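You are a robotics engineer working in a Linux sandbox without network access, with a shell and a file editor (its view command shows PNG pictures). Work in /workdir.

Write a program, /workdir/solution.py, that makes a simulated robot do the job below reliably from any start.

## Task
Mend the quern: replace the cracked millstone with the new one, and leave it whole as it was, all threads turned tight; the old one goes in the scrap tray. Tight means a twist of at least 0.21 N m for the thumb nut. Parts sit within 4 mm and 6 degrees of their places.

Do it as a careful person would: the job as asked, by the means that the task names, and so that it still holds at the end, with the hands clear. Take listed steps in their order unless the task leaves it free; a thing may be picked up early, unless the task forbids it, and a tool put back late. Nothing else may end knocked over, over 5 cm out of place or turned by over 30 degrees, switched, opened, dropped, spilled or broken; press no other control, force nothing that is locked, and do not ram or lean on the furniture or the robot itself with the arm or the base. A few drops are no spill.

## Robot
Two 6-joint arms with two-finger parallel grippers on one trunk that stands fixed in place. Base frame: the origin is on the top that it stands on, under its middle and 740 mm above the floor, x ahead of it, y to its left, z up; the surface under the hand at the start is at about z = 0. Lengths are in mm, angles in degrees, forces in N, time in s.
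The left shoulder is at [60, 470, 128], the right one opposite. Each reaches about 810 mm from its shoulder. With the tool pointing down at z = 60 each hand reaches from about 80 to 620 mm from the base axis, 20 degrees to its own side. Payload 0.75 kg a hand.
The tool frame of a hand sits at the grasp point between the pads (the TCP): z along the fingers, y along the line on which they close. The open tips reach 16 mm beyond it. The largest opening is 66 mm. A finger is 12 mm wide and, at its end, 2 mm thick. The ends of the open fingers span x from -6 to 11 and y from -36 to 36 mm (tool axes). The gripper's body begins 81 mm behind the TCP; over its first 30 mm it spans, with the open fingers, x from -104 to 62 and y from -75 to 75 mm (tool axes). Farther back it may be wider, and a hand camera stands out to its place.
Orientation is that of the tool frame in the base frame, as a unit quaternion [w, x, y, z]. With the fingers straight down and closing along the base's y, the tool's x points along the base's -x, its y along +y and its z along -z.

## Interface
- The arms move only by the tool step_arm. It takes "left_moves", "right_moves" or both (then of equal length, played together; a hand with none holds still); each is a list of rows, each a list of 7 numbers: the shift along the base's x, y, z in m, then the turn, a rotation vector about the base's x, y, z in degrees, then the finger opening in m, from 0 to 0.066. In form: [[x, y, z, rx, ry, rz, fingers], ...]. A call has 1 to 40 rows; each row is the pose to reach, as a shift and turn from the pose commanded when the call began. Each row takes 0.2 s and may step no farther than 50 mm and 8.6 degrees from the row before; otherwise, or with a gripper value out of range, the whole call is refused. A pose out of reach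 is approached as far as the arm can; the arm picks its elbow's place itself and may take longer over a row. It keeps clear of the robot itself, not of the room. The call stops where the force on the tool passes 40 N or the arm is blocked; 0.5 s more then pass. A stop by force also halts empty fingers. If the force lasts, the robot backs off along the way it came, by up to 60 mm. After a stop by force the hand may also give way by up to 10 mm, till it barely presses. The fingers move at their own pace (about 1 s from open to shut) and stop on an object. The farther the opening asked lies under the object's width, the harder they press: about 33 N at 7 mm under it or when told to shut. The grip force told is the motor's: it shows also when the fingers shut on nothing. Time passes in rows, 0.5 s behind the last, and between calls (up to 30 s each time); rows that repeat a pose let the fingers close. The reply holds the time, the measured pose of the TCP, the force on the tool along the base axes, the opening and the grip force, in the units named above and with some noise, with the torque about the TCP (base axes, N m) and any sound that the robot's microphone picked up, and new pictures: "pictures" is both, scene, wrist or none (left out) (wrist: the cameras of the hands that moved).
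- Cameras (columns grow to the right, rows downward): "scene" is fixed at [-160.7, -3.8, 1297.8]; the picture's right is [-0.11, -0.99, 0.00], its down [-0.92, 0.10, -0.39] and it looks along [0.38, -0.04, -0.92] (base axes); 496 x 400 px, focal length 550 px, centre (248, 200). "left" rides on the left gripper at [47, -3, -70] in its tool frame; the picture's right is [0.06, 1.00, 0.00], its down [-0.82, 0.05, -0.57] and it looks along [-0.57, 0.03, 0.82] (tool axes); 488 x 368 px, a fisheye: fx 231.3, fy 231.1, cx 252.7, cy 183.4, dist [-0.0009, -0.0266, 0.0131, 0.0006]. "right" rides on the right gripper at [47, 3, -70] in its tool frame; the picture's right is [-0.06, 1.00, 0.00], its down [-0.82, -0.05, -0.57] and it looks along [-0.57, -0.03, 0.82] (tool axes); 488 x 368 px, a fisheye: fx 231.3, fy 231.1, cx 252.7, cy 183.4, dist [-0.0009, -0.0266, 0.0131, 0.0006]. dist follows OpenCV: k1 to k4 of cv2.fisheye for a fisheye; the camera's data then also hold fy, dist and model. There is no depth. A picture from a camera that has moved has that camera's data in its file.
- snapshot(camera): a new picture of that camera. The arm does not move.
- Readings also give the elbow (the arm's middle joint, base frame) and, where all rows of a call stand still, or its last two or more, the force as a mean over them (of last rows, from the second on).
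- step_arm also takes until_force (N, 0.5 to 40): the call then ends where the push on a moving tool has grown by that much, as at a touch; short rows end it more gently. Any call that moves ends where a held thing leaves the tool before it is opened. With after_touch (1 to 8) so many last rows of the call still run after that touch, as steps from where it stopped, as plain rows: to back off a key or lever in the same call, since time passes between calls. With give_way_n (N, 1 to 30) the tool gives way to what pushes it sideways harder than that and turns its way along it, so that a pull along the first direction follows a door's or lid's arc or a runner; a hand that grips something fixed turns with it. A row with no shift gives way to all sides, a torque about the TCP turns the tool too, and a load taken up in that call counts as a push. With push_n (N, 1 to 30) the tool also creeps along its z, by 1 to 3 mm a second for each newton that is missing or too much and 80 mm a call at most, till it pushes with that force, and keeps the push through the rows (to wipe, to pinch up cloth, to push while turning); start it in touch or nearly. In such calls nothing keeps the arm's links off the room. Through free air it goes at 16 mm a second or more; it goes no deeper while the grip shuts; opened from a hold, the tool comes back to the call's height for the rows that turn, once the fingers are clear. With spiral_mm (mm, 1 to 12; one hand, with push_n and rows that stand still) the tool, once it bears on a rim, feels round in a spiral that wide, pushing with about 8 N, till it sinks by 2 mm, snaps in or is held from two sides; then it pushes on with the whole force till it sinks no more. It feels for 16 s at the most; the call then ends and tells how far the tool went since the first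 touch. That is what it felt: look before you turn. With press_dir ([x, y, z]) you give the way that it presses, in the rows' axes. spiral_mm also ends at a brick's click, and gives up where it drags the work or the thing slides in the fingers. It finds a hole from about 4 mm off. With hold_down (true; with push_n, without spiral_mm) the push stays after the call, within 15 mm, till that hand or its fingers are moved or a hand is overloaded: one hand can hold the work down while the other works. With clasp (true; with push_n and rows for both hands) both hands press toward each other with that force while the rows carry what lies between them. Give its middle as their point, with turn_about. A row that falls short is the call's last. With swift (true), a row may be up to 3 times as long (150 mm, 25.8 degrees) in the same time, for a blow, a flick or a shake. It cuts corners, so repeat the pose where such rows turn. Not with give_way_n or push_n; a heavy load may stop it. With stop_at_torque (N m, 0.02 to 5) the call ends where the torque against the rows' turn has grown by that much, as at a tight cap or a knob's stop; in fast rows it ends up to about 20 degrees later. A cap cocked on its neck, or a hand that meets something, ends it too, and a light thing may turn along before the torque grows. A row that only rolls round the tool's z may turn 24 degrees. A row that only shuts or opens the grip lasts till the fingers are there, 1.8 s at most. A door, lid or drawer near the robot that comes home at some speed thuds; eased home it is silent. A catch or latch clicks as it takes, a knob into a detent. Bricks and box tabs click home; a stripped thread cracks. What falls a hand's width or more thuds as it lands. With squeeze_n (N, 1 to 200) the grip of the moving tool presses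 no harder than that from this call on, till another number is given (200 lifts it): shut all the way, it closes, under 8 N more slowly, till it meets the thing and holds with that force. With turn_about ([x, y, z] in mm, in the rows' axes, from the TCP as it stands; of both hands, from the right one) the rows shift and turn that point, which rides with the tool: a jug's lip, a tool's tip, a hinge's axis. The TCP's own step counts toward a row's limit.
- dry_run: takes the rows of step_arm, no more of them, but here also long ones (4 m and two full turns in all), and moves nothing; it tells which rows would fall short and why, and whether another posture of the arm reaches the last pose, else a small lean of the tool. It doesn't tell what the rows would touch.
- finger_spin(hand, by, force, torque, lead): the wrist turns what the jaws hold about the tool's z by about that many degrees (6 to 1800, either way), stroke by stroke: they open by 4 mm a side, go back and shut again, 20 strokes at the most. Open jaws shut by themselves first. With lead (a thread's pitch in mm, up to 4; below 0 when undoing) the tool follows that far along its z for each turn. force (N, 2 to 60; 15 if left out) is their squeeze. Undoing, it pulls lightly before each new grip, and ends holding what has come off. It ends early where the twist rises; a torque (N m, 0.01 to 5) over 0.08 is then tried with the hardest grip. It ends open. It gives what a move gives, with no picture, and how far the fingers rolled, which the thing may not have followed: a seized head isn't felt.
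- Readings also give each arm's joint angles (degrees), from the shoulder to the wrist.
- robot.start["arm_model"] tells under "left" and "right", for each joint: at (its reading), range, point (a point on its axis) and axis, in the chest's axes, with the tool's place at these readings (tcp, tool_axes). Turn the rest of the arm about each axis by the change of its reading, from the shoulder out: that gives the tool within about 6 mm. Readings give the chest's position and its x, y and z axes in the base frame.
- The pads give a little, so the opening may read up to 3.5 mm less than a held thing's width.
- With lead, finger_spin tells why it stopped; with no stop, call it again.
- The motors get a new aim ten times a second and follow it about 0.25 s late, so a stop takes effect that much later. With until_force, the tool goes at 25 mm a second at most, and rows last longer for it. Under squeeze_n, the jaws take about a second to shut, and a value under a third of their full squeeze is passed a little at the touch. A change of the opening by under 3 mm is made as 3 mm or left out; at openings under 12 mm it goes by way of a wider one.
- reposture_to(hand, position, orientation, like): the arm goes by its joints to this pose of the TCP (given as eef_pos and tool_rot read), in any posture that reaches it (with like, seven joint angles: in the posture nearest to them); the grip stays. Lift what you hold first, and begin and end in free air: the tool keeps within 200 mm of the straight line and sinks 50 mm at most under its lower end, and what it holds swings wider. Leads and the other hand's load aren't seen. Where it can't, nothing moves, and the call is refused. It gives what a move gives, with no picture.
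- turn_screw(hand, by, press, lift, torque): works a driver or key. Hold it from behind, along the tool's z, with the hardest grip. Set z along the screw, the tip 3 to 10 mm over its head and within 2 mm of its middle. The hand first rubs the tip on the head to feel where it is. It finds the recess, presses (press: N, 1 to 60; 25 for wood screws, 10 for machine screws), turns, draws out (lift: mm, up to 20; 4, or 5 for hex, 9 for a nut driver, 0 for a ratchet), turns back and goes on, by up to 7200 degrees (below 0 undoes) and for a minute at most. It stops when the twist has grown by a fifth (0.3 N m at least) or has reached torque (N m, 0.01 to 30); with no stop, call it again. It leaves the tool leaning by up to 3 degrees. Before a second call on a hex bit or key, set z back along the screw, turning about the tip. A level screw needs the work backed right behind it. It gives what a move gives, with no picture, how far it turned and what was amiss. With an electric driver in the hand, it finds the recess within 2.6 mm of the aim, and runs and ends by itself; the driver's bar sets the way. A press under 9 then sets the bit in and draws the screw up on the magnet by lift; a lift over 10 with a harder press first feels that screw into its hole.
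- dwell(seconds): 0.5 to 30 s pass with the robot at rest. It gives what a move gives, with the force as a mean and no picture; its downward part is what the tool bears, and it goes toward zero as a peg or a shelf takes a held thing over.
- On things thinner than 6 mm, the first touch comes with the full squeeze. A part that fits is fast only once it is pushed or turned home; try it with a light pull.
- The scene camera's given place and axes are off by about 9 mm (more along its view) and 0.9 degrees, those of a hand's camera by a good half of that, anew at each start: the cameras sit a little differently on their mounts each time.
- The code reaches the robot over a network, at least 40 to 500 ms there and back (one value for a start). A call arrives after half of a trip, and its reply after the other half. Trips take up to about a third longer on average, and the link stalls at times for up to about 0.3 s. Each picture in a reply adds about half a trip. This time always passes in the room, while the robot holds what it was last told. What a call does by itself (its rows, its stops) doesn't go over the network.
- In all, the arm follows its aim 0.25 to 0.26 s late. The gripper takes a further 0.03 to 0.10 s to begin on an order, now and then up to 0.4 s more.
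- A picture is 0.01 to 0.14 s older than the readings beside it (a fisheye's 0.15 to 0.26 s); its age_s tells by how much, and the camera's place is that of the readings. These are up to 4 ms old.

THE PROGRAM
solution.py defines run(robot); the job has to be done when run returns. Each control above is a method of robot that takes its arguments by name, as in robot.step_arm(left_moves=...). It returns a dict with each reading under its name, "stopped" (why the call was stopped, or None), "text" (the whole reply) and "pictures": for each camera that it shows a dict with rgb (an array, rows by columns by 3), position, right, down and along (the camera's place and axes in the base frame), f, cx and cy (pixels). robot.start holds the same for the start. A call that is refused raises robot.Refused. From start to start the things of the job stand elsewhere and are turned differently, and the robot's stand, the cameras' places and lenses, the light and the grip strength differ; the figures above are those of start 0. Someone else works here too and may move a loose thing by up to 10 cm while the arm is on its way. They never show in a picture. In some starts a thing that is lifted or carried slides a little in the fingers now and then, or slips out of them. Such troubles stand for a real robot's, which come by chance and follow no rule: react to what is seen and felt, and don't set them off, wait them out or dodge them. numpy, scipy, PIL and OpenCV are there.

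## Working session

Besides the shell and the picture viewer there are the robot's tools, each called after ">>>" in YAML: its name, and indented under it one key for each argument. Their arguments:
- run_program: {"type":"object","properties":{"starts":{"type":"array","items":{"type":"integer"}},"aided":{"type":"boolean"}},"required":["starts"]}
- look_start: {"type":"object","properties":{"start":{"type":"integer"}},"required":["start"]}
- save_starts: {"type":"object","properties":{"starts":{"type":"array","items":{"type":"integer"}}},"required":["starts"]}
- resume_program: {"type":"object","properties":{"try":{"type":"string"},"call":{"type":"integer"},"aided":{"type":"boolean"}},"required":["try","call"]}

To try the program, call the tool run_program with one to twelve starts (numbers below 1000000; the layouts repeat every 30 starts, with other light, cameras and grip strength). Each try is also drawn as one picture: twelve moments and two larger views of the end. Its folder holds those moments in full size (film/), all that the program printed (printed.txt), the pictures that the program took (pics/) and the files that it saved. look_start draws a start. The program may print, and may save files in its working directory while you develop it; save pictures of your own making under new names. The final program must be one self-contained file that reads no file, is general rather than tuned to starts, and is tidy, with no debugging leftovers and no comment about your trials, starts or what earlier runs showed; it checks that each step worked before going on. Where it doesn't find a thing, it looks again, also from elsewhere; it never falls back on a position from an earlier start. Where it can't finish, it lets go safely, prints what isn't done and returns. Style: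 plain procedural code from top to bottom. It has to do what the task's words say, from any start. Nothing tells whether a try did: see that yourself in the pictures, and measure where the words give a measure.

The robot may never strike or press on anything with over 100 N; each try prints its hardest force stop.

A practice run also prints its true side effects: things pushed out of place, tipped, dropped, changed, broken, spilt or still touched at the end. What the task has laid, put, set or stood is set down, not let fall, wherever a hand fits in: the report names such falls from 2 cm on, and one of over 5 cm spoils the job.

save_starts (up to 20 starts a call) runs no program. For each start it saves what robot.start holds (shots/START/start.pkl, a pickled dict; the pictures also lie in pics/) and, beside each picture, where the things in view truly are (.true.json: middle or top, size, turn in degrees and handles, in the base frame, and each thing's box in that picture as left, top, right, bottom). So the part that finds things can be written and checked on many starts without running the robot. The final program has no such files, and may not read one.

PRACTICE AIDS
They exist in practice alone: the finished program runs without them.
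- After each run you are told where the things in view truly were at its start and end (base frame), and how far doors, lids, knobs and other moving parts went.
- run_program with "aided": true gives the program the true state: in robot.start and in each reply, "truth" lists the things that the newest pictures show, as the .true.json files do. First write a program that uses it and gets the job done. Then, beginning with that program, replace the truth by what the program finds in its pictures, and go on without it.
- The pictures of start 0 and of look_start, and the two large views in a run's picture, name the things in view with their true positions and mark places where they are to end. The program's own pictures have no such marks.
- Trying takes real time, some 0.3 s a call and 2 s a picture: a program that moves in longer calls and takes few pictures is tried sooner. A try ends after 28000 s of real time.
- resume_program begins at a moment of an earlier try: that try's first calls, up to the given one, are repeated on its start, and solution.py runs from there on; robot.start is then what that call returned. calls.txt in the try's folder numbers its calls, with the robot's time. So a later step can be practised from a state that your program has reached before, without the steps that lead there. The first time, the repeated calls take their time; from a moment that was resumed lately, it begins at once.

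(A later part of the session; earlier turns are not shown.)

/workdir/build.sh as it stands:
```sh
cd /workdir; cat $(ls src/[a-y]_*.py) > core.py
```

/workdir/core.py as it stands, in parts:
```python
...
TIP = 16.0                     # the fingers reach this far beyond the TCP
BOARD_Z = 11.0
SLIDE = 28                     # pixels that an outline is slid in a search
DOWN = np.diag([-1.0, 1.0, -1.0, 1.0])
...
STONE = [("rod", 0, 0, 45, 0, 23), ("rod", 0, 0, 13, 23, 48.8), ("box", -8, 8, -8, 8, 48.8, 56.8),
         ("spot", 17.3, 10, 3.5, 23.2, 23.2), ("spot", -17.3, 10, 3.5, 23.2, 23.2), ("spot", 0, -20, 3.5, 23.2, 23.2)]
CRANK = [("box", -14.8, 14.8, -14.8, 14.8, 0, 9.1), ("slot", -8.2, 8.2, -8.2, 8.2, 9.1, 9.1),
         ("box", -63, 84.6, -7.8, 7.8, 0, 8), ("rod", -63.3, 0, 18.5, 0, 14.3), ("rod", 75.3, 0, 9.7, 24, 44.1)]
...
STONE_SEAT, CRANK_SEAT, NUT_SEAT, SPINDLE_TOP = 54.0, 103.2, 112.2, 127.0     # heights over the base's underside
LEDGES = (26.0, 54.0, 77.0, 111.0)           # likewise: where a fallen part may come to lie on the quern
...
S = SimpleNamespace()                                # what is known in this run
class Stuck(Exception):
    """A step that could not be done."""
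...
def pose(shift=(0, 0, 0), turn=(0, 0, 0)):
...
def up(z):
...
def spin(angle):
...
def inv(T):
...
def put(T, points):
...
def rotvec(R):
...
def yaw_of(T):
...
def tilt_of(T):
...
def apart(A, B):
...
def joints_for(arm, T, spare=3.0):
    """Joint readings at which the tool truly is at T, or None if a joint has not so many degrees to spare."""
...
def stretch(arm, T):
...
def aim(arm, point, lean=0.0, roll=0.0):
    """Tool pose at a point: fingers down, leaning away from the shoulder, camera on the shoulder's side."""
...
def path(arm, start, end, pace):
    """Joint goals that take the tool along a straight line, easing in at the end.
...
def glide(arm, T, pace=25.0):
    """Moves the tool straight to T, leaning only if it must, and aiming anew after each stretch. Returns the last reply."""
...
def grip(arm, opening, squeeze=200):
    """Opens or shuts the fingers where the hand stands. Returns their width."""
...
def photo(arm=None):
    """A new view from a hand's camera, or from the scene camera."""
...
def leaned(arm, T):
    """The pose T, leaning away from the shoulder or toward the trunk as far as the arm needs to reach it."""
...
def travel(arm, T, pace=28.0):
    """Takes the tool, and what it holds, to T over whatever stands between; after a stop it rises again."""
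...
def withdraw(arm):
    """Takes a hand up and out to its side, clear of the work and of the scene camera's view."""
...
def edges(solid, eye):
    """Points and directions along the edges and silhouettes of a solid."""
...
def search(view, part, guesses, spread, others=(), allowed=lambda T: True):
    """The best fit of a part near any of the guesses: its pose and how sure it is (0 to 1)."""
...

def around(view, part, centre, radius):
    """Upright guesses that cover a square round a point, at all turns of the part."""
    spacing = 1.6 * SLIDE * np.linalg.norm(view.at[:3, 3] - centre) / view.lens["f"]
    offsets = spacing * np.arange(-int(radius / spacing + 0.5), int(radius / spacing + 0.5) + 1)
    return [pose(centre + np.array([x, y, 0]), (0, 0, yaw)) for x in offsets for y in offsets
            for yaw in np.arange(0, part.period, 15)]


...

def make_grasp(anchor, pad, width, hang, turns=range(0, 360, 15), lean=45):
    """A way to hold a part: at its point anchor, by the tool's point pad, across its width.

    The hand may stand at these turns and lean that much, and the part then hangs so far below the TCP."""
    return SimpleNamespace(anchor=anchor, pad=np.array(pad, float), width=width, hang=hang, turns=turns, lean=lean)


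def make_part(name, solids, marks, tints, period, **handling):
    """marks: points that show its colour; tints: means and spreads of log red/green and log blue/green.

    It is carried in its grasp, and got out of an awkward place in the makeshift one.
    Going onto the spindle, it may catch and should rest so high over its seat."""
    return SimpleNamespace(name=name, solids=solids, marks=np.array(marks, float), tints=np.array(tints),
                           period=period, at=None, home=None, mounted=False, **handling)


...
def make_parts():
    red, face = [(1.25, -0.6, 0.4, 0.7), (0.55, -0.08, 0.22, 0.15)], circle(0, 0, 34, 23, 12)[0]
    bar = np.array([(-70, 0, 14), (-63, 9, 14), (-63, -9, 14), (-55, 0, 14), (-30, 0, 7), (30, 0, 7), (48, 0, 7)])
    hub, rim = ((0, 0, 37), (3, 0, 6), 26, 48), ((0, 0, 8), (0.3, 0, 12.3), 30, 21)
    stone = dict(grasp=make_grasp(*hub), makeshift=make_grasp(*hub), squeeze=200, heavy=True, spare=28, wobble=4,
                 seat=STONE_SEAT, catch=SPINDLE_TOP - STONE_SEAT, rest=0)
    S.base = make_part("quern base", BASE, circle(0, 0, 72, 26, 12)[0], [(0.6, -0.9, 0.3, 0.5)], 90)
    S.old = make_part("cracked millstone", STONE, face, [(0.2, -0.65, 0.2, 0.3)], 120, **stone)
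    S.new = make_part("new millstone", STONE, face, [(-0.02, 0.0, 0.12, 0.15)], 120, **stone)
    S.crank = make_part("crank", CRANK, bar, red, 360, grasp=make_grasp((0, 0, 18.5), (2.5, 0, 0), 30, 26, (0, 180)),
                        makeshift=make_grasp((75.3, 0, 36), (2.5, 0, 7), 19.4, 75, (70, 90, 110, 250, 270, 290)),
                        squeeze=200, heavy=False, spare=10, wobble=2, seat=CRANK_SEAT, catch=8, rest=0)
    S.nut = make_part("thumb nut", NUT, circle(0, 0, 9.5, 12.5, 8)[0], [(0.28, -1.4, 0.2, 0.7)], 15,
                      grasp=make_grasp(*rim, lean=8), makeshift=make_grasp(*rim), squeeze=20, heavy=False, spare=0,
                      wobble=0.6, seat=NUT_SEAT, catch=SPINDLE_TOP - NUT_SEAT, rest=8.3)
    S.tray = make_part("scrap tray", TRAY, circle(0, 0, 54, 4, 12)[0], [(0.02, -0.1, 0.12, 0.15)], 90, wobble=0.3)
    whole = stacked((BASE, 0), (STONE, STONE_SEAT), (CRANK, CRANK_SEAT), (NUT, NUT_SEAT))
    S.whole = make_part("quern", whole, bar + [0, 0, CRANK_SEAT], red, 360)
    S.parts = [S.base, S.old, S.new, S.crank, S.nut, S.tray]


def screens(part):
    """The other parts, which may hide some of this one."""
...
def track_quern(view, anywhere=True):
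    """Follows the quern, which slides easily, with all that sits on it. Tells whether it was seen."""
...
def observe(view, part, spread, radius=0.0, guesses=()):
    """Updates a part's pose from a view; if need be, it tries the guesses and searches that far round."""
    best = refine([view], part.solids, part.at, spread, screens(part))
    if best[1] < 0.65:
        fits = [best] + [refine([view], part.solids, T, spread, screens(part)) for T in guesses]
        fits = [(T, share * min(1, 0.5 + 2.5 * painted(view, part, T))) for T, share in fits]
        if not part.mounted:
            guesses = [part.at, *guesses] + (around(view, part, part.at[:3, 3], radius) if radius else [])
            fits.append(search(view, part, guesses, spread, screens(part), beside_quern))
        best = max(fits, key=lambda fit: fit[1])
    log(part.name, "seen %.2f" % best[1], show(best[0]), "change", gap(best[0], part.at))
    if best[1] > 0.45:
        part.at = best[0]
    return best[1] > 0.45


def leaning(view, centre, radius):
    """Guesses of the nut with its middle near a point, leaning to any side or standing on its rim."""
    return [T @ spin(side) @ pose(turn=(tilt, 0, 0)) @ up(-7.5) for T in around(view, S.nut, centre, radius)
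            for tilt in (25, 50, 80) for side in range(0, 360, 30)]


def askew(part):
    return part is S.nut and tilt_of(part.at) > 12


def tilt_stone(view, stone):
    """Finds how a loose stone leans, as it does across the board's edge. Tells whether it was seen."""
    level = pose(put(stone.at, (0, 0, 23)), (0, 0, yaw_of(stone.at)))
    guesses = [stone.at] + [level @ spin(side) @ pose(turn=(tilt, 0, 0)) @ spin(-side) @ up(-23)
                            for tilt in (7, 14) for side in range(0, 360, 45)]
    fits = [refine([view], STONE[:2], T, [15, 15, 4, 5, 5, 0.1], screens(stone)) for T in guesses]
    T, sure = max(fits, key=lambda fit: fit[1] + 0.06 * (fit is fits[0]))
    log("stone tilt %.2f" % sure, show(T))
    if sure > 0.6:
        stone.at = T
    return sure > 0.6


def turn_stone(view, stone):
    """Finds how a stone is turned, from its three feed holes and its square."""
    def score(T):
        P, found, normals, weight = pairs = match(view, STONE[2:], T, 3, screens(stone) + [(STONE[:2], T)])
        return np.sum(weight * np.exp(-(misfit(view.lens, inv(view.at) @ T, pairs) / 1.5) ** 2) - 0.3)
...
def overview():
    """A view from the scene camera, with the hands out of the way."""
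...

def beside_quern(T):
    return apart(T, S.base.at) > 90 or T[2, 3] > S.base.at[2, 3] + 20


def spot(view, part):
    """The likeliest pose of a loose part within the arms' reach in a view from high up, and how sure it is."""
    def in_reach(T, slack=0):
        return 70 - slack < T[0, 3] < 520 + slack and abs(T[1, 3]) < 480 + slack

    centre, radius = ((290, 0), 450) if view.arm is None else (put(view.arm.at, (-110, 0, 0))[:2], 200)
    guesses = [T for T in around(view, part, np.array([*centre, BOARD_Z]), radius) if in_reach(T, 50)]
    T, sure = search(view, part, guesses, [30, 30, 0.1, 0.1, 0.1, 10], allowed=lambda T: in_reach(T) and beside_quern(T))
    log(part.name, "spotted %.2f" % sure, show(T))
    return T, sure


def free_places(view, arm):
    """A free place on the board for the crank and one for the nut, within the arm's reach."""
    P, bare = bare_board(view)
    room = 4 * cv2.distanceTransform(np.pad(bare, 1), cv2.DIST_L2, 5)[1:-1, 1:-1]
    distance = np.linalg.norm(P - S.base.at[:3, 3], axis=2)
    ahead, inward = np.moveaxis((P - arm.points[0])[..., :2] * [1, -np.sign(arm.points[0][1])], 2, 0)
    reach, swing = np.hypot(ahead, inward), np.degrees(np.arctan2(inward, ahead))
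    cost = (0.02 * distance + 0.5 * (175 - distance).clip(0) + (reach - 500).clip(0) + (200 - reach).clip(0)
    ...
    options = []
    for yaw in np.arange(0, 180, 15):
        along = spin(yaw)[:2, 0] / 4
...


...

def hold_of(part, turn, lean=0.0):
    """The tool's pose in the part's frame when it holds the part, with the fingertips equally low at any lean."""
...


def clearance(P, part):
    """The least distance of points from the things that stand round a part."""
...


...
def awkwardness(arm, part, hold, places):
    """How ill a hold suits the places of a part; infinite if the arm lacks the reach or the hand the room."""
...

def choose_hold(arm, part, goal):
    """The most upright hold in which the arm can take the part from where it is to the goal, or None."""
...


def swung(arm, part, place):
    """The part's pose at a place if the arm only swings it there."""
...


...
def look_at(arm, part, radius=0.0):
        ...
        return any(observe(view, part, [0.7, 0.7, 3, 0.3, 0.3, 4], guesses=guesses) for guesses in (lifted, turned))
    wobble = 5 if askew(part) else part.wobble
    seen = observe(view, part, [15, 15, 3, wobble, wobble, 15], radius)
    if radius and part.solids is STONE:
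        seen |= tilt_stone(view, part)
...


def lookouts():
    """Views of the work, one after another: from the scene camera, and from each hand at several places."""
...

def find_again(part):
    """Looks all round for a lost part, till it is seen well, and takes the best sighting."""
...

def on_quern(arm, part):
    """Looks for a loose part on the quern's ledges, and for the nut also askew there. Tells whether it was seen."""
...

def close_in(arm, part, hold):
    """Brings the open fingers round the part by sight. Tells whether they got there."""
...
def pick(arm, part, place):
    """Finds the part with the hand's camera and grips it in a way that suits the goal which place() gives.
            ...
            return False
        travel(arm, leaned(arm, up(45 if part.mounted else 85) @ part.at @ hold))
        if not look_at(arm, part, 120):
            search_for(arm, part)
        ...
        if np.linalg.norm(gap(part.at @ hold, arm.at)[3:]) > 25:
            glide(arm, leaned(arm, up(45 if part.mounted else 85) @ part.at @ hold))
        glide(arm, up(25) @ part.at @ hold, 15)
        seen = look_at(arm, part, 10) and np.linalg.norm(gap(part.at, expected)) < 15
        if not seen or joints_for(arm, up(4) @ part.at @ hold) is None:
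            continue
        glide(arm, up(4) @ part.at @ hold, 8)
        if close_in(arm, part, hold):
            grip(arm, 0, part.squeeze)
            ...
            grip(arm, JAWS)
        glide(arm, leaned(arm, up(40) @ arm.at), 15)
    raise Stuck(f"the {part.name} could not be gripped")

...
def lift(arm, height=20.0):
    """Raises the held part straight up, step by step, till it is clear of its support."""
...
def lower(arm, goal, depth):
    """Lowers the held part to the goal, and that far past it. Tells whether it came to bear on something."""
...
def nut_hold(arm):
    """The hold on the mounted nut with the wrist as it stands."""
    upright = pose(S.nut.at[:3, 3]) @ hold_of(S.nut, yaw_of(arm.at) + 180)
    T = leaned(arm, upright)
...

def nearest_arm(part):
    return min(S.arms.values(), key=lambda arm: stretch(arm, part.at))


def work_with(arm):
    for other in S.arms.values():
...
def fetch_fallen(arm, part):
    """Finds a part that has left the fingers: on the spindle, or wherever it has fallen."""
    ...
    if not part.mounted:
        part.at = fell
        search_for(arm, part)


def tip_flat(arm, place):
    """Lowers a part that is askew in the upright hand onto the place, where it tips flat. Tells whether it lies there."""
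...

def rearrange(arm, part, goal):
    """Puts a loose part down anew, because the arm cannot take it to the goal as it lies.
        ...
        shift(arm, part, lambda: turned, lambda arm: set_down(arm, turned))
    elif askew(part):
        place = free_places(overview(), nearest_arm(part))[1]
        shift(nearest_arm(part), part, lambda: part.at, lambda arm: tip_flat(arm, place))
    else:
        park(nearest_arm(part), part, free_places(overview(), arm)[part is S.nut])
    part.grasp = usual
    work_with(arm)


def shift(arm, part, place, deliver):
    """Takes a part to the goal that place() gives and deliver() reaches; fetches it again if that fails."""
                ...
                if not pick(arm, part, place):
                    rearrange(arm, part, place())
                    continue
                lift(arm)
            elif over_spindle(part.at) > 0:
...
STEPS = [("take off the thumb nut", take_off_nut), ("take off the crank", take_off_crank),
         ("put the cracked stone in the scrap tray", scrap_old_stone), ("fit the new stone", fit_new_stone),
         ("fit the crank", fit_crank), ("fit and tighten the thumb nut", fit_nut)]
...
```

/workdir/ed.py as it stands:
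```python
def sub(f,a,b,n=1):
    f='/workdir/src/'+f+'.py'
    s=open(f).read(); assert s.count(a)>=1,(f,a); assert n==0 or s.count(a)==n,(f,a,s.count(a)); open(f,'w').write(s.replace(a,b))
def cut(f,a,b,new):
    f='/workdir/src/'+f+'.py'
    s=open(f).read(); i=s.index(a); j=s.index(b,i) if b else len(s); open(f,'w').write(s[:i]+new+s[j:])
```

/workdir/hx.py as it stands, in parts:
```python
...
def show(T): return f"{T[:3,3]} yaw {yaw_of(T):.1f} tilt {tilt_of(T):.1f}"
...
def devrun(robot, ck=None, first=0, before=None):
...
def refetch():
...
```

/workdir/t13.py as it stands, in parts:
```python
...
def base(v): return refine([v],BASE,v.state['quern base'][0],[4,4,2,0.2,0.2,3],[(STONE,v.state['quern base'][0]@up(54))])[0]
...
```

>>> resume_program:
  try: "044_start70"
  call: 189
  aided: true

```text
start 70: the program ran to its end; ended at 346 s after 29 calls; force stops 0; side effects: none; picture: runs/067_start70/film.png
truly, at the start (base frame, mm): quern base middle [293.0, 71.0, 75.0], turned -107.0 degrees; millstone middle [275.0, 271.0, 40.0], turned 146.0 degrees; quern crank middle [295.0, 78.0, 140.0], turned -107.0 degrees; thumb nut middle [295.0, 80.0, 130.0], turned -107.0 degrees; cracked millstone middle [295.0, 80.0, 94.0], turned -107.0 degrees; scrap top [263.0, -139.0, 15.0], turned -79.0 degrees; scrap tray middle [263.0, -139.0, 22.0], turned -79.0 degrees; quern board middle [294.0, 64.0, 6.0], turned -79.0 degrees; quern leaflet middle [636.0, 36.0, 133.0], turned -84.0 degrees
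truly, at the end (base frame, mm): quern base middle [293.0, 72.0, 75.0], turned -107.0 degrees; millstone middle [275.0, 272.0, 40.0], turned 146.0 degrees; quern crank middle [294.0, 79.0, 140.0], turned -109.0 degrees; thumb nut middle [364.0, 244.0, 18.0], turned -161.0 degrees; cracked millstone middle [295.0, 81.0, 94.0], turned -107.0 degrees; scrap top [263.0, -139.0, 15.0], turned -79.0 degrees; scrap tray middle [263.0, -139.0, 22.0], turned -79.0 degrees
EXP 044_start70 1 2 0
CHECKPOINT drop 212
quern base [293.0, 72.0, 75.0] yaw -107.0 tilt 0
millstone [275.0, 272.0, 40.0] yaw 146.0 tilt 0
cracked millstone [295.0, 81.0, 94.0] yaw -107.0 tilt 0
quern crank [294.0, 79.0, 140.0] yaw -109.0 tilt 0
thumb nut [364.0, 244.0, 18.0] yaw -161.0 tilt 0
calls 218 real 38 cpu 3
```

>>> resume_program:
  try: "044_start70"
  call: 189
  aided: true

```text
start 70: the program ran to its end; ended at 346 s after 29 calls; force stops 0; side effects: none; picture: runs/068_start70/film.png
truly, at the start (base frame, mm): quern base middle [293.0, 71.0, 75.0], turned -107.0 degrees; millstone middle [275.0, 271.0, 40.0], turned 146.0 degrees; quern crank middle [295.0, 78.0, 140.0], turned -107.0 degrees; thumb nut middle [295.0, 80.0, 130.0], turned -107.0 degrees; cracked millstone middle [295.0, 80.0, 94.0], turned -107.0 degrees; scrap top [263.0, -139.0, 15.0], turned -79.0 degrees; scrap tray middle [263.0, -139.0, 22.0], turned -79.0 degrees; quern board middle [294.0, 64.0, 6.0], turned -79.0 degrees; quern leaflet middle [636.0, 36.0, 133.0], turned -84.0 degrees
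truly, at the end (base frame, mm): quern base middle [293.0, 72.0, 75.0], turned -107.0 degrees; millstone middle [275.0, 272.0, 40.0], turned 146.0 degrees; quern crank middle [294.0, 79.0, 140.0], turned -108.0 degrees; thumb nut middle [364.0, 244.0, 18.0], turned -161.0 degrees; cracked millstone middle [295.0, 81.0, 94.0], turned -107.0 degrees; scrap top [263.0, -139.0, 15.0], turned -79.0 degrees; scrap tray middle [263.0, -139.0, 22.0], turned -79.0 degrees
EXP 044_start70 1 6 0
CHECKPOINT drop 212
quern base [293.0, 72.0, 75.0] yaw -107.0 tilt 0
millstone [275.0, 272.0, 40.0] yaw 146.0 tilt 0
cracked millstone [295.0, 81.0, 94.0] yaw -107.0 tilt 0
quern crank [294.0, 79.0, 140.0] yaw -108.0 tilt 0
thumb nut [364.0, 244.0, 18.0] yaw -161.0 tilt 0
calls 218 real 46 cpu 3
```

>>> resume_program:
  try: "044_start70"
  call: 189
  aided: true

```text
start 70: the program ran to its end; ended at 370 s after 55 calls; force stops 0; side effects: none; picture: runs/069_start70/film.png
truly, at the start (base frame, mm): quern base middle [293.0, 71.0, 75.0], turned -107.0 degrees; millstone middle [275.0, 271.0, 40.0], turned 146.0 degrees; quern crank middle [295.0, 78.0, 140.0], turned -107.0 degrees; thumb nut middle [295.0, 80.0, 130.0], turned -107.0 degrees; cracked millstone middle [295.0, 80.0, 94.0], turned -107.0 degrees; scrap top [263.0, -139.0, 15.0], turned -79.0 degrees; scrap tray middle [263.0, -139.0, 22.0], turned -79.0 degrees; quern board middle [294.0, 64.0, 6.0], turned -79.0 degrees; quern leaflet middle [636.0, 36.0, 133.0], turned -84.0 degrees
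truly, at the end (base frame, mm): quern base middle [293.0, 72.0, 75.0], turned -107.0 degrees; millstone middle [275.0, 272.0, 40.0], turned 146.0 degrees; quern crank middle [114.0, 133.0, 21.0], turned -132.0 degrees; thumb nut middle [364.0, 244.0, 18.0], turned -161.0 degrees; cracked millstone middle [296.0, 81.0, 94.0], turned -107.0 degrees; scrap top [263.0, -139.0, 15.0], turned -79.0 degrees; scrap tray middle [263.0, -139.0, 22.0], turned -79.0 degrees
EXP 044_start70 1 14 0
The crank slipped out of the fingers; looking for it.
CHECKPOINT fall210 210
CHECKPOINT drop 238
quern base [293.0, 72.0, 75.0] yaw -107.0 tilt 0
millstone [275.0, 272.0, 40.0] yaw 146.0 tilt 0
cracked millstone [296.0, 81.0, 94.0] yaw -107.0 tilt 0
quern crank [114.0, 133.0, 21.0] yaw -132.0 tilt 89
thumb nut [364.0, 244.0, 18.0] yaw -161.0 tilt 0
calls 244 real 85 cpu 4
```

>>> resume_program:
  try: "044_start70"
  call: 223
  aided: true

```text
start 70: the program ran to its end; ended at 407 s after 36 calls; force stops 0; side effects: mm stone old was dropped, not set down; picture: runs/070_start70/film.png
truly, at the start (base frame, mm): quern base middle [293.0, 71.0, 75.0], turned -107.0 degrees; millstone middle [275.0, 271.0, 40.0], turned 146.0 degrees; quern crank middle [295.0, 78.0, 140.0], turned -107.0 degrees; thumb nut middle [295.0, 80.0, 130.0], turned -107.0 degrees; cracked millstone middle [295.0, 80.0, 94.0], turned -107.0 degrees; scrap top [263.0, -139.0, 15.0], turned -79.0 degrees; scrap tray middle [263.0, -139.0, 22.0], turned -79.0 degrees; quern board middle [294.0, 64.0, 6.0], turned -79.0 degrees; quern leaflet middle [636.0, 36.0, 133.0], turned -84.0 degrees
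truly, at the end (base frame, mm): quern base middle [293.0, 70.0, 75.0], turned -107.0 degrees; millstone middle [275.0, 272.0, 40.0], turned 146.0 degrees; quern crank middle [178.0, 206.0, 36.0], turned -90.0 degrees; thumb nut middle [364.0, 244.0, 18.0], turned -161.0 degrees; cracked millstone middle [295.0, 80.0, 94.0], turned -107.0 degrees; scrap top [263.0, -139.0, 15.0], turned -79.0 degrees; scrap tray middle [263.0, -139.0, 22.0], turned -79.0 degrees; quern board middle [294.0, 64.0, 6.0], turned -79.0 degrees
EXP 044_start70 2 2 0
CHECKPOINT drop 252
quern base [293.0, 70.0, 75.0] yaw -107.0 tilt 0
millstone [275.0, 272.0, 40.0] yaw 146.0 tilt 0
cracked millstone [295.0, 80.0, 94.0] yaw -107.0 tilt 0
quern crank [178.0, 206.0, 36.0] yaw -90.0 tilt 0
thumb nut [364.0, 244.0, 18.0] yaw -161.0 tilt 0
calls 259 real 75 cpu 6
```

>>> resume_program:
  try: "044_start70"
  call: 223
  aided: true

```text
start 70: the program ran to its end; ended at 408 s after 37 calls; force stops 0; side effects: mm stone old was dropped, not set down; picture: runs/071_start70/film.png
truly, at the start (base frame, mm): quern base middle [293.0, 71.0, 75.0], turned -107.0 degrees; millstone middle [275.0, 271.0, 40.0], turned 146.0 degrees; quern crank middle [295.0, 78.0, 140.0], turned -107.0 degrees; thumb nut middle [295.0, 80.0, 130.0], turned -107.0 degrees; cracked millstone middle [295.0, 80.0, 94.0], turned -107.0 degrees; scrap top [263.0, -139.0, 15.0], turned -79.0 degrees; scrap tray middle [263.0, -139.0, 22.0], turned -79.0 degrees; quern board middle [294.0, 64.0, 6.0], turned -79.0 degrees; quern leaflet middle [636.0, 36.0, 133.0], turned -84.0 degrees
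truly, at the end (base frame, mm): quern base middle [292.0, 70.0, 75.0], turned -107.0 degrees; millstone middle [275.0, 272.0, 40.0], turned 146.0 degrees; quern crank middle [178.0, 206.0, 36.0], turned -90.0 degrees; thumb nut middle [364.0, 244.0, 18.0], turned -161.0 degrees; cracked millstone middle [295.0, 80.0, 94.0], turned -110.0 degrees; scrap top [263.0, -139.0, 15.0], turned -79.0 degrees; scrap tray middle [263.0, -139.0, 22.0], turned -79.0 degrees; quern board middle [294.0, 64.0, 6.0], turned -79.0 degrees
EXP 044_start70 2 5 0
CHECKPOINT drop 253
quern base [292.0, 70.0, 75.0] yaw -107.0 tilt 0
millstone [275.0, 272.0, 40.0] yaw 146.0 tilt 0
cracked millstone [295.0, 80.0, 94.0] yaw -110.0 tilt 0
quern crank [178.0, 206.0, 36.0] yaw -90.0 tilt 0
thumb nut [364.0, 244.0, 18.0] yaw -161.0 tilt 0
calls 260 real 84 cpu 6
```

>>> resume_program:
  try: "044_start70"
  call: 223
  aided: true

```text
start 70: the program ran to its end; ended at 408 s after 37 calls; force stops 0; side effects: mm stone old was dropped, not set down; picture: runs/072_start70/film.png
truly, at the start (base frame, mm): quern base middle [293.0, 71.0, 75.0], turned -107.0 degrees; millstone middle [275.0, 271.0, 40.0], turned 146.0 degrees; quern crank middle [295.0, 78.0, 140.0], turned -107.0 degrees; thumb nut middle [295.0, 80.0, 130.0], turned -107.0 degrees; cracked millstone middle [295.0, 80.0, 94.0], turned -107.0 degrees; scrap top [263.0, -139.0, 15.0], turned -79.0 degrees; scrap tray middle [263.0, -139.0, 22.0], turned -79.0 degrees; quern board middle [294.0, 64.0, 6.0], turned -79.0 degrees; quern leaflet middle [636.0, 36.0, 133.0], turned -84.0 degrees
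truly, at the end (base frame, mm): quern base middle [293.0, 71.0, 75.0], turned -107.0 degrees; millstone middle [275.0, 272.0, 40.0], turned 146.0 degrees; quern crank middle [178.0, 206.0, 36.0], turned -90.0 degrees; thumb nut middle [364.0, 244.0, 18.0], turned -161.0 degrees; cracked millstone middle [256.0, -66.0, 39.0], turned 74.0 degrees; scrap top [262.0, -146.0, 15.0], turned -80.0 degrees; scrap tray middle [262.0, -146.0, 22.0], turned -80.0 degrees; quern board middle [294.0, 64.0, 6.0], turned -79.0 degrees
EXP 044_start70 2 12 0
CHECKPOINT drop 253
quern base [293.0, 71.0, 75.0] yaw -107.0 tilt 0
millstone [275.0, 272.0, 40.0] yaw 146.0 tilt 0
cracked millstone [256.0, -66.0, 39.0] yaw 74.0 tilt 143
quern crank [178.0, 206.0, 36.0] yaw -90.0 tilt 0
thumb nut [364.0, 244.0, 18.0] yaw -161.0 tilt 0
calls 260 real 105 cpu 6
```

```bash
cd /workdir; cp -r src src_v4; python3 - <<'E'
import cv2, numpy as np, glob
ims=[]
for r in ('049','069','051','052','053','072'):
    f=sorted(glob.glob(f'runs/{r}_start70/pics/*_scene.png'))[-1]
    i=cv2.imread(f); ims.append(cv2.resize(i[110:370,80:400],None,fx=2,fy=2,interpolation=cv2.INTER_CUBIC))
cv2.imwrite('v/a.png',np.vstack([np.hstack(ims[:3]),np.hstack(ims[3:])]))
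E
```

```text
(no output)
```

View /workdir/v/a.png

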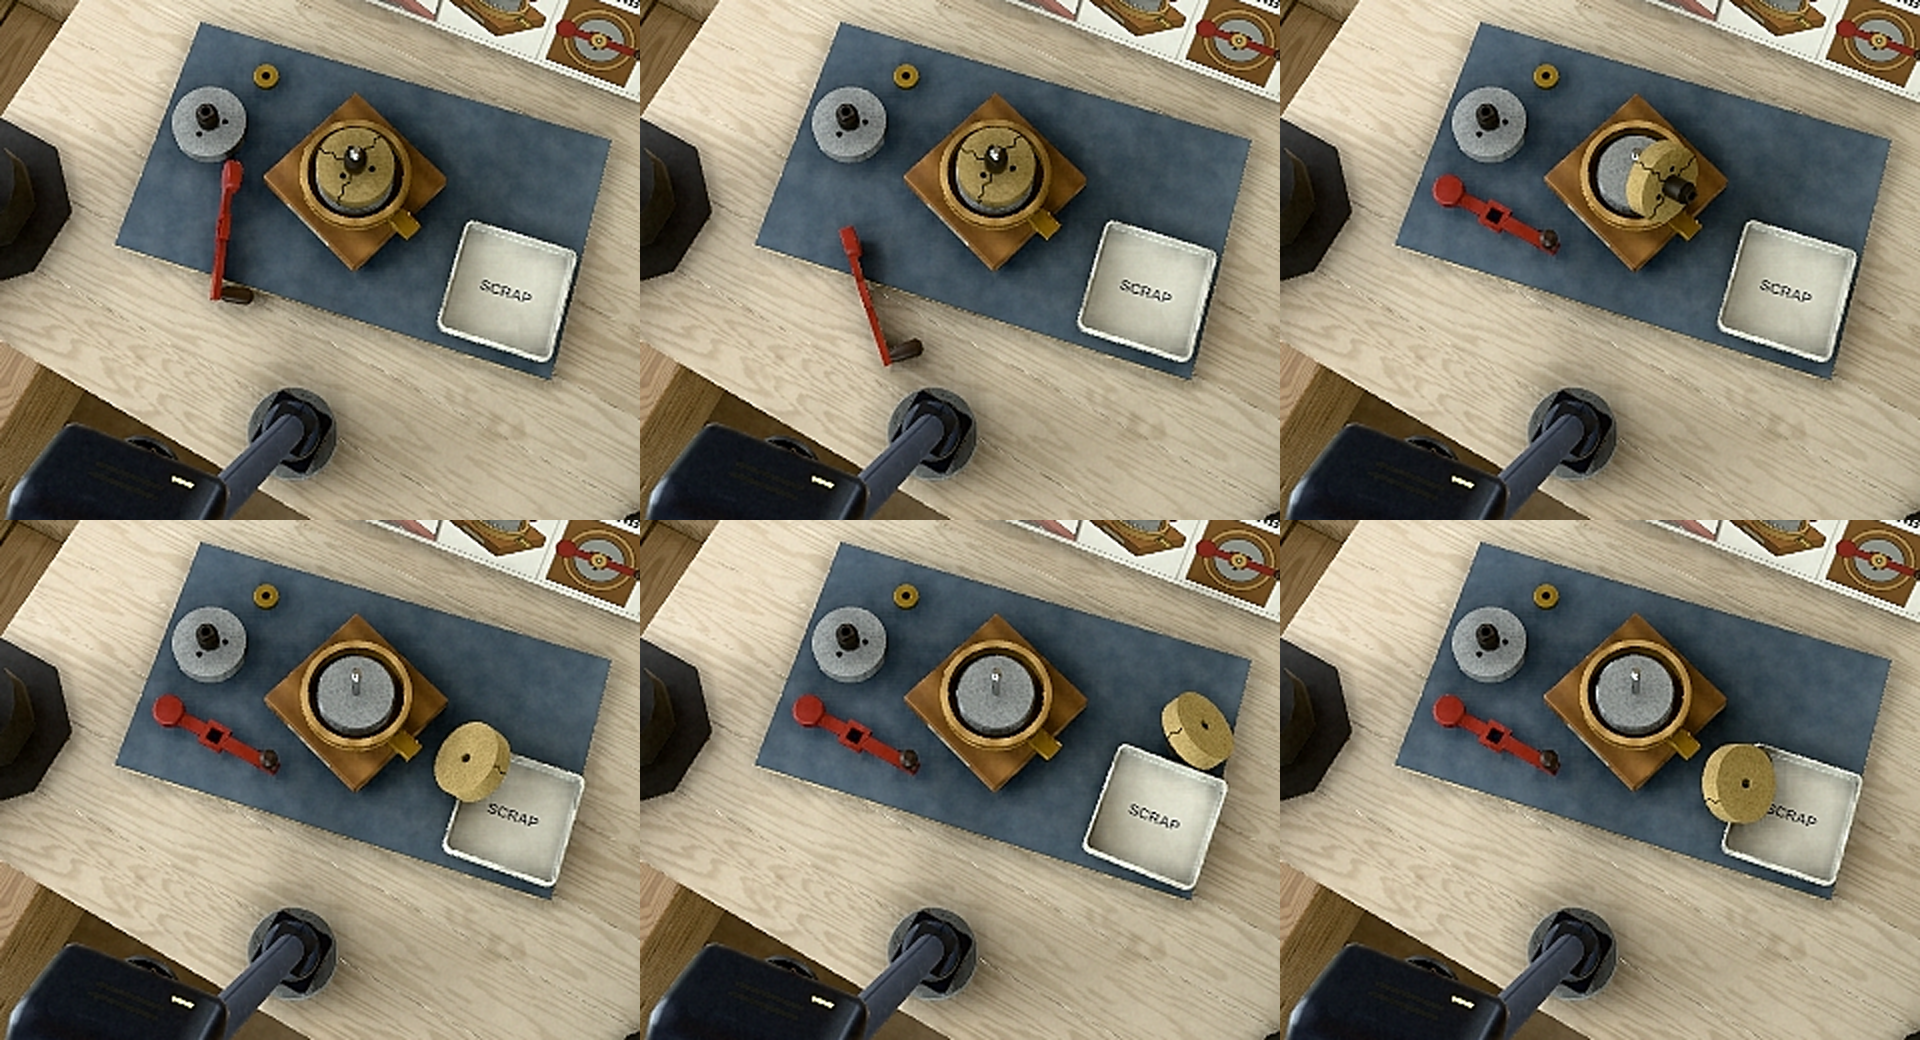

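```bash
cd /workdir; python3 - <<'E'
from ed import *
sub('a_head', '''("spot", 0, -20, 3.5, 23.2, 23.2)]''', '''("spot", 0, -20, 3.5, 23.2, 23.2),
         ("spot", 0, 0, 5.6, -0.2, -0.2)]''')
cut('d_vision', 'def around(', None, '''def around(view, part, centre, radius, attitudes=None):
    """Guesses that cover a square round a point: in these attitudes, or else upright at all turns of the part."""
    spacing = 1.6 * SLIDE * np.linalg.norm(view.at[:3, 3] - centre) / view.lens["f"]
    offsets = spacing * np.arange(-int(radius / spacing + 0.5), int(radius / spacing + 0.5) + 1)
    attitudes = attitudes or [spin(yaw) for yaw in np.arange(0, part.period, 15)]
    return [pose(centre + np.array([x, y, 0])) @ T for x in offsets for y in offsets for T in attitudes]


''')
cut('f_parts', 'def make_grasp(', 'def make_part(', '''def make_grasp(anchor, pad, width, hang, turns=range(0, 360, 15), lean=45, righting=False):
    """A way to hold a part: at its point anchor, by the tool's point pad, across its width.

    The hand may stand at these turns and lean that much, and the part then hangs so far below the TCP.
    A righting grasp is for a part that lies askew."""
    return SimpleNamespace(sites=[pose(anchor) @ spin(turn) for turn in turns], anchor=anchor, pad=np.array(pad, float),
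                           width=width, hang=hang, lean=lean, righting=righting)


def make_flank_grasp(anchor, width, hang, sides):
    """A righting grasp across the thickness of a part, from one of these sides."""
    grasp = make_grasp(anchor, (3, 0, 8), width, hang, lean=15, righting=True)
    grasp.sites = [spin(side) @ pose(anchor, (-90, 0, 0)) @ spin(turn) for side in sides for turn in (0, 180)]
    return grasp


''')
sub('f_parts', '''    It is carried in its grasp, and got out of an awkward place in the makeshift one.
''', '''    It is carried in its grasp, and got out of an awkward place in the makeshift one.
    After a fall it may lie turned by one of its tumbles, and is then taken in one of its rescues.
''')
sub('f_parts', '''                 seat=STONE_SEAT, catch=SPINDLE_TOP - STONE_SEAT, rest=0)
''', '''                 seat=STONE_SEAT, catch=SPINDLE_TOP - STONE_SEAT, rest=0, tumbles=[(25, 0, 0), (60, 0, 0), (137, 0, 0)],
                 rescues=[make_grasp(*hub, righting=True), make_flank_grasp((0, 30, 11.5), 23, 85, range(0, 360, 15))])
''')
sub('f_parts', '''    S.crank = make_part("crank", CRANK, bar, red, 360, grasp=make_grasp((0, 0, 18.5), (2.5, 0, 0), 30, 26, (0, 180)),
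''', '''    S.crank = make_part("crank", CRANK, bar, red, 360, grasp=make_grasp(*boss),
''')
sub('f_parts', '''    hub, rim = ((0, 0, 37), (3, 0, 6), 26, 48), ((0, 0, 8), (0.3, 0, 12.3), 30, 21)
''', '''    hub, rim = ((0, 0, 37), (3, 0, 6), 26, 48), ((0, 0, 8), (0.3, 0, 12.3), 30, 21)
    boss = (0, 0, 18.5), (2.5, 0, 0), 30, 26, (0, 180)
''')
sub('f_parts', '''seat=CRANK_SEAT, catch=8, rest=0)
''', '''seat=CRANK_SEAT, catch=8, rest=0,
                        tumbles=[(-100, 0, 0), (100, 0, 0), (0, -20, 0), (0, 20, 0)],
                        rescues=[make_grasp(*boss, righting=True), make_flank_grasp((0, 11, 4.5), 9, 50, (0, 180))])
''')
sub('f_parts', '''catch=SPINDLE_TOP - NUT_SEAT, rest=8.3)
''', '''catch=SPINDLE_TOP - NUT_SEAT, rest=8.3,
                      tumbles=[(25, 0, 0), (50, 0, 0), (80, 0, 0)], rescues=[make_grasp(*rim, righting=True)])
''')
sub('f_parts', '''[(0.02, -0.1, 0.12, 0.15)], 90, wobble=0.3)''', '''[(0.02, -0.1, 0.12, 0.15)], 90, wobble=0.3)''')
cut('f_parts', 'def leaning(', 'def tilt_stone(', '''def askew(part):
    """Whether a part leans too much to be taken as usual."""
    return tilt_of(part.at) > (12 if part is S.nut else 20)


def skeleton(part):
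    """Points along all the edges of a part."""
    return np.vstack([P for solid in part.solids for P, _ in edges(solid, np.array([0, 300, 0]))])


def resting(part, turn):
    """The turn, raised so that the lowest point of the turned part is at height zero."""
    return up(-put(turn, skeleton(part))[:, 2].min()) @ turn


def tumbled(part):
    """The attitudes in which a part may lie after a fall, other than upright."""
    return [spin(side) @ resting(part, pose(turn=turn)) for turn in part.tumbles for side in range(0, 360, 15)]


''')
cut('f_parts', 'def beside_quern(', 'def free_places(', '''def outside_quern(T):
    distance, height = apart(T, S.base.at), T[2, 3] - S.base.at[2, 3]
    return distance > 90 or height > (20 if distance > 45 else 48)


def spot(view, part, fallen):
    """The likeliest pose of a loose part within the arms' reach in a view from high up, and how sure it is."""
    def in_reach(T, slack=0):
        return 70 - slack < T[0, 3] < 520 + slack and abs(T[1, 3]) < 480 + slack

    centre, radius = ((290, 0), 450) if view.arm is None else (put(view.arm.at, (-110, 0, 0))[:2], 200)
    ways, fits = [(None, [30, 30, 0.1, 0.1, 0.1, 10])] + ([(tumbled(part), [6] * 6)] if fallen else []), []
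    for attitudes, spread in ways:
        guesses = [T for T in around(view, part, np.array([*centre, BOARD_Z]), radius, attitudes) if in_reach(T, 50)]
        fits.append(search(view, part, guesses, spread, allowed=lambda T: in_reach(T) and outside_quern(T)))
    log(part.name, "spotted", [("%.2f" % sure, show(T)) for T, sure in fits])
    return max(fits, key=lambda fit: fit[1])


''')
sub('f_parts', 'beside_quern', 'outside_quern')

cut('g_hands', 'def hold_of(', 'def clearance(', '''def hold_of(part, site, lean=0.0):
    """The tool's pose in the part's frame when it holds it at a site, with the fingertips equally low at any lean."""
    slant = np.radians(0 if part.grasp.righting else abs(lean))
    dip = 9 * np.sin(slant) - (TIP - part.grasp.pad[2]) * (1 - np.cos(slant))
    return up(dip) @ site @ pose(turn=(0, -lean, 0)) @ DOWN @ pose(-part.grasp.pad)


def backed_off(part, hold, distance):
    """Where the tool stands that far before it takes the part: above it, or back along the fingers if it lies askew."""
    return part.at @ hold @ up(-distance) if part.grasp.righting else up(distance) @ part.at @ hold


''')
cut('g_hands', 'def choose_hold(', 'def swung(', '''def righting_hold(arm, part):
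    """The best hold on a part that lies askew, with the hand as upright as may be, and how ill it suits."""
    options = [(None, np.inf)]
    for site in part.grasp.sites:
        for lean in range(-part.grasp.lean, part.grasp.lean + 1, 15):
            hold = hold_of(part, site, lean)
            slant = 180 - tilt_of(part.at @ hold)
            if slant < 60:
                options.append((hold, awkwardness(arm, part, hold, [part.at]) + 5 * slant))
    return min(options, key=lambda option: option[1])


def choose_hold(arm, part, goal):
    """The most upright hold in which the arm can take the part from where it is to the goal, or None."""
    if askew(part) != part.grasp.righting:
        return None
    if askew(part):
        return righting_hold(arm, part)[0]
    for lean in range(0, part.grasp.lean + 1, 4):
        options = [(hold_of(part, site, side * lean), 30 * (side < 0) + 20 * (part is S.crank and abs(yaw_of(site)) > 1))
                   for site in part.grasp.sites for side in ((1, -1) if lean else (1,))]
        costs = [awkwardness(arm, part, hold, [part.at, goal]) + extra for hold, extra in options]
        if min(costs) < np.inf:
            return options[np.argmin(costs)][0]
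    return None


''')
sub('g_hands', 'hold_of(S.nut, yaw_of(arm.at) + 180)', 'hold_of(S.nut, pose(S.nut.grasp.anchor) @ spin(yaw_of(arm.at) + 180))')
sub('g_hands', '''    wobble = 5 if askew(part) else part.wobble
    seen = observe(view, part, [15, 15, 3, wobble, wobble, 15], radius)
''', '''    if askew(part):
        return observe(view, part, [6] * 6)
    seen = observe(view, part, [15, 15, 3, part.wobble, part.wobble, 15], radius)
''')
sub('g_hands', 'def find_again(part):', 'def find_again(part, fallen=False):')
sub('g_hands', 'spot(view, part)', 'spot(view, part, fallen)')
cut('g_hands', 'def on_quern(', 'def close_in(', '''def survey(arm, part):
    """Looks from above for a loose part that may lie in any way, near its last place or on the quern beside that.

    Tells whether it was seen."""
    near, places = apart(part.at, S.base.at) < 120, [(np.array([*part.at[:2, 3], BOARD_Z]), 110)]
    travel(arm, leaned(arm, aim(arm, put(S.base.at, (0, 0, 210)) if near else (*part.at[:2, 3], 160))))
    view = photo(arm)
    if near:
        track_quern(view)
        places += [(put(S.base.at, (0, 0, z)), 70) for z in LEDGES]
    fits = [search(view, part, [T for place in places for T in around(view, part, *place, attitudes)], spread,
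                   screens(part), outside_quern)
            for attitudes, spread in ((None, [15, 15, 5, 4, 4, 15]), (tumbled(part), [12] * 6))]
    if near and part is S.nut:
        fits.append(search(view, part, [S.base.at @ up(part.seat + z) for z in (0, 4, 8)], [2] * 6, screens(part)))
    log(part.name, "survey", [("%.2f" % sure, show(T)) for T, sure in fits])
    T, sure = max(fits, key=lambda fit: fit[1])
    if sure > 0.6:
        part.at, part.mounted = T, part is S.nut and apart(T, S.base.at) < 4 and tilt_of(T) < 12
    return sure > 0.6


def search_for(arm, part):
    """Finds a part that is not where it was taken to be."""
    if part.mounted:
        find_again(part)
    elif not survey(arm, part):
        find_again(part, fallen=True)
        looker = nearest_arm(part)
        survey(looker, part)
        if looker is not arm:
            withdraw(looker)


''')
sub('g_hands', '''        travel(arm, leaned(arm, up(45 if part.mounted else 85) @ part.at @ hold))
''', '''        travel(arm, leaned(arm, backed_off(part, hold, 45 if part.mounted else 85)))
''')
sub('g_hands', '''            glide(arm, leaned(arm, up(45 if part.mounted else 85) @ part.at @ hold))
        glide(arm, up(25) @ part.at @ hold, 15)
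''', '''            glide(arm, leaned(arm, backed_off(part, hold, 45 if part.mounted else 85)))
        glide(arm, backed_off(part, hold, 35 if askew(part) else 25), 15)
''')
sub('g_hands', '''joints_for(arm, up(4) @ part.at @ hold) is None:
            continue
        glide(arm, up(4) @ part.at @ hold, 8)
''', '''joints_for(arm, backed_off(part, hold, 4)) is None:
            continue
        glide(arm, backed_off(part, hold, 4), 8)
''')
sub('g_hands', '''        glide(arm, leaned(arm, up(40) @ arm.at), 15)
    raise Stuck(f"the {part.name} could not be gripped")''', '''        glide(arm, leaned(arm, arm.at @ up(-40) if part.grasp.righting else up(40) @ arm.at), 15)
    raise Stuck(f"the {part.name} could not be gripped")''')
cut('h_job', 'def nearest_arm(', 'def work_with(', '')
sub('g_hands', 'def lookouts():', '''def nearest_arm(part):
    return min(S.arms.values(), key=lambda arm: stretch(arm, part.at))


def lookouts():''')
cut('h_job', 'def tip_flat(', 'def rearrange(', '''def tipping_pose(arm, place):
    """How to stand the held part on a place, leaning so little that it tips upright when it is let go."""
    part, hold = arm.load, inv(arm.held)
    hanging = pose(turn=rotvec((DOWN @ arm.held)[:3, :3]))
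    axis = np.cross(hanging[:3, 2], (0, 0, 1))
    for tilt in (30, 42, 54):
        turn = pose(turn=axis / (np.linalg.norm(axis) + 1e-9) * max(0, tilt_of(hanging) - tilt)) @ hanging
        goals = [place @ spin(angle) @ resting(part, turn) for angle in range(0, 360, 15)]
        costs = [awkwardness(arm, part, hold, [goal]) + 10 * max(0, 30 - clearance(put(goal, skeleton(part)), part))
                 for goal in goals]
        if min(costs) < np.inf:
            return goals[np.argmin(costs)]
    raise Stuck(f"the {part.name} cannot be set upright")


def set_right(part):
    """Takes up a part that lies askew, with the arm and the grasp that suit best, and tips it upright on a free place."""
    usual, options = part.grasp, []
    for arm in S.arms.values():
        for part.grasp in part.rescues:
            options.append((righting_hold(arm, part)[1] + 0.2 * stretch(arm, part.at), arm, part.grasp))
    cost, arm, part.grasp = min(options, key=lambda option: option[0])
    log("set_right", [(round(c) if c < np.inf else c, a.name, g.width) for c, a, g in options])
    if cost == np.inf:
        raise Stuck(f"the {part.name} cannot be taken from where it lies")
    place = free_places(overview(), arm)[part is not S.crank]
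    with suppress(Slipped):
        if pick(arm, part, lambda: part.at):
            lift(arm)
            goal = tipping_pose(arm, place)
            log("tip at", show(goal), "hand", show(goal @ inv(arm.held)))
            travel(arm, leaned(arm, up(30) @ goal @ inv(arm.held)))
            lower(arm, goal, 20)
            arm.load = None
            grip(arm, arm.width + 20)
            glide(arm, arm.at @ up(-45), 10)
    part.grasp = usual
    fetch_fallen(arm, part)


''')
sub('h_job', '''    elif askew(part):
        place = free_places(overview(), nearest_arm(part))[1]
        shift(nearest_arm(part), part, lambda: part.at, lambda arm: tip_flat(arm, place))
''', '')
sub('h_job', '''    part.grasp = usual
    work_with(arm)
''', '''    part.grasp = usual
''')
sub('h_job', '''                    rearrange(arm, part, place())
                    continue
''', '''                    if askew(part):
                        set_right(part)
                    else:
                        rearrange(arm, part, place())
                    work_with(arm)
                    continue
''')
E
sh build.sh; grep -n "turns\|grasp.anchor\|hold_of(" core.py; grep -n "whole" core.py; python3 -c "import core"
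```

```text
48:INWARD = 77.0                  # the first joint turns this far before the arm meets the trunk
285:    """Moves the tool straight to T, leaning only if it must, and aiming anew after each stretch. Returns the last reply."""
340:    """Opens or shuts the fingers where the hand stands. Returns their width."""
599:    Returns the pose and the share of its visible outline that the pictures confirm."""
644:    """Slides the part's outline over the picture. Returns the best score and the pose there."""
671:    """Guesses that cover a square round a point: in these attitudes, or else upright at all turns of the part."""
797:def make_grasp(anchor, pad, width, hang, turns=range(0, 360, 15), lean=45, righting=False):
800:    The hand may stand at these turns and lean that much, and the part then hangs so far below the TCP.
802:    return SimpleNamespace(sites=[pose(anchor) @ spin(turn) for turn in turns], anchor=anchor, pad=np.array(pad, float),
806:def make_flank_grasp(anchor, width, hang, sides):
808:    grasp = make_grasp(anchor, (3, 0, 8), width, hang, lean=15, righting=True)
1006:def hold_of(part, site, lean=0.0):
1062:            hold = hold_of(part, site, lean)
1076:        options = [(hold_of(part, site, side * lean), 30 * (side < 0) + 20 * (part is S.crank and abs(yaw_of(site)) > 1))
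1420:    upright = pose(S.nut.at[:3, 3]) @ hold_of(S.nut, pose(S.nut.grasp.anchor) @ spin(yaw_of(arm.at) + 180))
735:        pairs = [match(view, S.whole.solids, base, reach) for view in views]
758:    """The whole quern's rough pose in the scene camera's picture, and that view."""
761:        guesses = around(view, S.whole, np.array([300, 0, BOARD_Z]), 190)
762:        T, sure = search(view, S.whole, guesses, [30, 30, 0.1, 0.1, 0.1, 10])
782:                fit, sure = search(view, S.whole, guesses, [20, 20, 20, 6, 6, 8])
849:    whole = stacked((BASE, 0), (STONE, STONE_SEAT), (CRANK, CRANK_SEAT), (NUT, NUT_SEAT))
850:    S.whole = make_part("quern", whole, bar + [0, 0, CRANK_SEAT], red, 360)
```

```bash
cd /workdir; python3 - <<'E'
from ed import *
sub('h_job', '''        part.at = fell
        search_for(arm, part)''', '''        part.at = pose((*fell[:2, 3], BOARD_Z))
        search_for(arm, part)''')
E
sh build.sh
cat > redo.py <<'E'
import sys; sys.path.insert(0, '/workdir')
from hx import *
def run(robot):
    Q=open('/workdir/queue.txt').read().strip().split('\n'); open('/workdir/queue.txt','w').write('\n'.join(Q[1:])+'\n')
    name,ck,k,last=Q[0].split(); k=int(k); print('REDO',Q[0]); del STEPS[int(last)+1:]
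    def before():
        if ck=='drop':
            part=[S.nut,S.crank,S.old,S.new,S.crank,S.nut][k]
            arm=min(S.arms.values(),key=lambda a:apart(a.at,part.at)); S.fallen=(arm.name,part.name)
        refetch()
    devrun(robot,f'{name}/ck_{ck}.pkl',k,before)
E
cp redo.py solution.py; cat > queue.txt <<'E'
069_start70 drop 1 1
072_start70 drop 2 2
E
```

```text
(no output)
```

>>> resume_program:
  try: "069_start70"
  call: 238
  aided: true

```text
start 70: the program ran to its end; ended at 413 s after 43 calls; force stops 0; side effects: none; picture: runs/073_start70/film.png
truly, at the start (base frame, mm): quern base middle [293.0, 71.0, 75.0], turned -107.0 degrees; millstone middle [275.0, 271.0, 40.0], turned 146.0 degrees; quern crank middle [295.0, 78.0, 140.0], turned -107.0 degrees; thumb nut middle [295.0, 80.0, 130.0], turned -107.0 degrees; cracked millstone middle [295.0, 80.0, 94.0], turned -107.0 degrees; scrap top [263.0, -139.0, 15.0], turned -79.0 degrees; scrap tray middle [263.0, -139.0, 22.0], turned -79.0 degrees; quern board middle [294.0, 64.0, 6.0], turned -79.0 degrees; quern leaflet middle [636.0, 36.0, 133.0], turned -84.0 degrees
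truly, at the end (base frame, mm): quern base middle [284.0, 88.0, 75.0], turned -105.0 degrees; millstone middle [275.0, 271.0, 40.0], turned 146.0 degrees; quern crank middle [179.0, 206.0, 36.0], turned -91.0 degrees; thumb nut middle [364.0, 244.0, 18.0], turned -161.0 degrees; cracked millstone middle [286.0, 98.0, 94.0], turned -106.0 degrees; scrap top [263.0, -139.0, 15.0], turned -79.0 degrees; scrap tray middle [263.0, -139.0, 22.0], turned -79.0 degrees; quern board middle [294.0, 64.0, 6.0], turned -79.0 degrees
REDO 069_start70 drop 1 1
CHECKPOINT 2 277
mended
calls 281 real 101 cpu 5
```

>>> resume_program:
  try: "072_start70"
  call: 253
  aided: true

```text
start 70: the program crashed; ended at 444 s after 15 calls; force stops 0; side effects: mm stone old was dropped, not set down; picture: runs/074_start70/film.png
truly, at the start (base frame, mm): quern base middle [293.0, 71.0, 75.0], turned -107.0 degrees; millstone middle [275.0, 271.0, 40.0], turned 146.0 degrees; quern crank middle [295.0, 78.0, 140.0], turned -107.0 degrees; thumb nut middle [295.0, 80.0, 130.0], turned -107.0 degrees; cracked millstone middle [295.0, 80.0, 94.0], turned -107.0 degrees; scrap top [263.0, -139.0, 15.0], turned -79.0 degrees; scrap tray middle [263.0, -139.0, 22.0], turned -79.0 degrees; quern board middle [294.0, 64.0, 6.0], turned -79.0 degrees; quern leaflet middle [636.0, 36.0, 133.0], turned -84.0 degrees
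truly, at the end (base frame, mm): quern base middle [293.0, 71.0, 75.0], turned -107.0 degrees; millstone middle [275.0, 272.0, 40.0], turned 146.0 degrees; quern crank middle [178.0, 206.0, 36.0], turned -90.0 degrees; thumb nut middle [364.0, 244.0, 18.0], turned -161.0 degrees; cracked millstone middle [256.0, -66.0, 39.0], turned 74.0 degrees; scrap top [262.0, -146.0, 15.0], turned -80.0 degrees; scrap tray middle [262.0, -146.0, 22.0], turned -80.0 degrees; quern board middle [294.0, 64.0, 6.0], turned -79.0 degrees; quern leaflet middle [636.0, 36.0, 133.0], turned -84.0 degrees
REDO 072_start70 drop 2 2
calls 268 real 86 cpu 26
Traceback (most recent call last):
  File "solution.py", line 11, in run
    devrun(robot,f'{name}/ck_{ck}.pkl',k,before)
    ~~~~~~^^^^^^^^^^^^^^^^^^^^^^^^^^^^^^^^^^^^^^
  File "/workdir/hx.py", line 88, in devrun
    action(); tr(*ALL); save(str(k + 1))
    ~~~~~~^^
  File "/workdir/core.py", line 1672, in scrap_old_stone
    shift(arm, S.old, lambda: swung(arm, S.old, S.tray.at @ up(4)), scrap)
    ~~~~~^^^^^^^^^^^^^^^^^^^^^^^^^^^^^^^^^^^^^^^^^^^^^^^^^^^^^^^^^^^^^^^^^
  File "/workdir/core.py", line 1601, in shift
    set_right(part)
    ~~~~~~~~~^^^^^^
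  File "/workdir/core.py", line 1562, in set_right
    raise Stuck(f"the {part.name} cannot be taken from where it lies")
core.Stuck: the cracked millstone cannot be taken from where it lies
```

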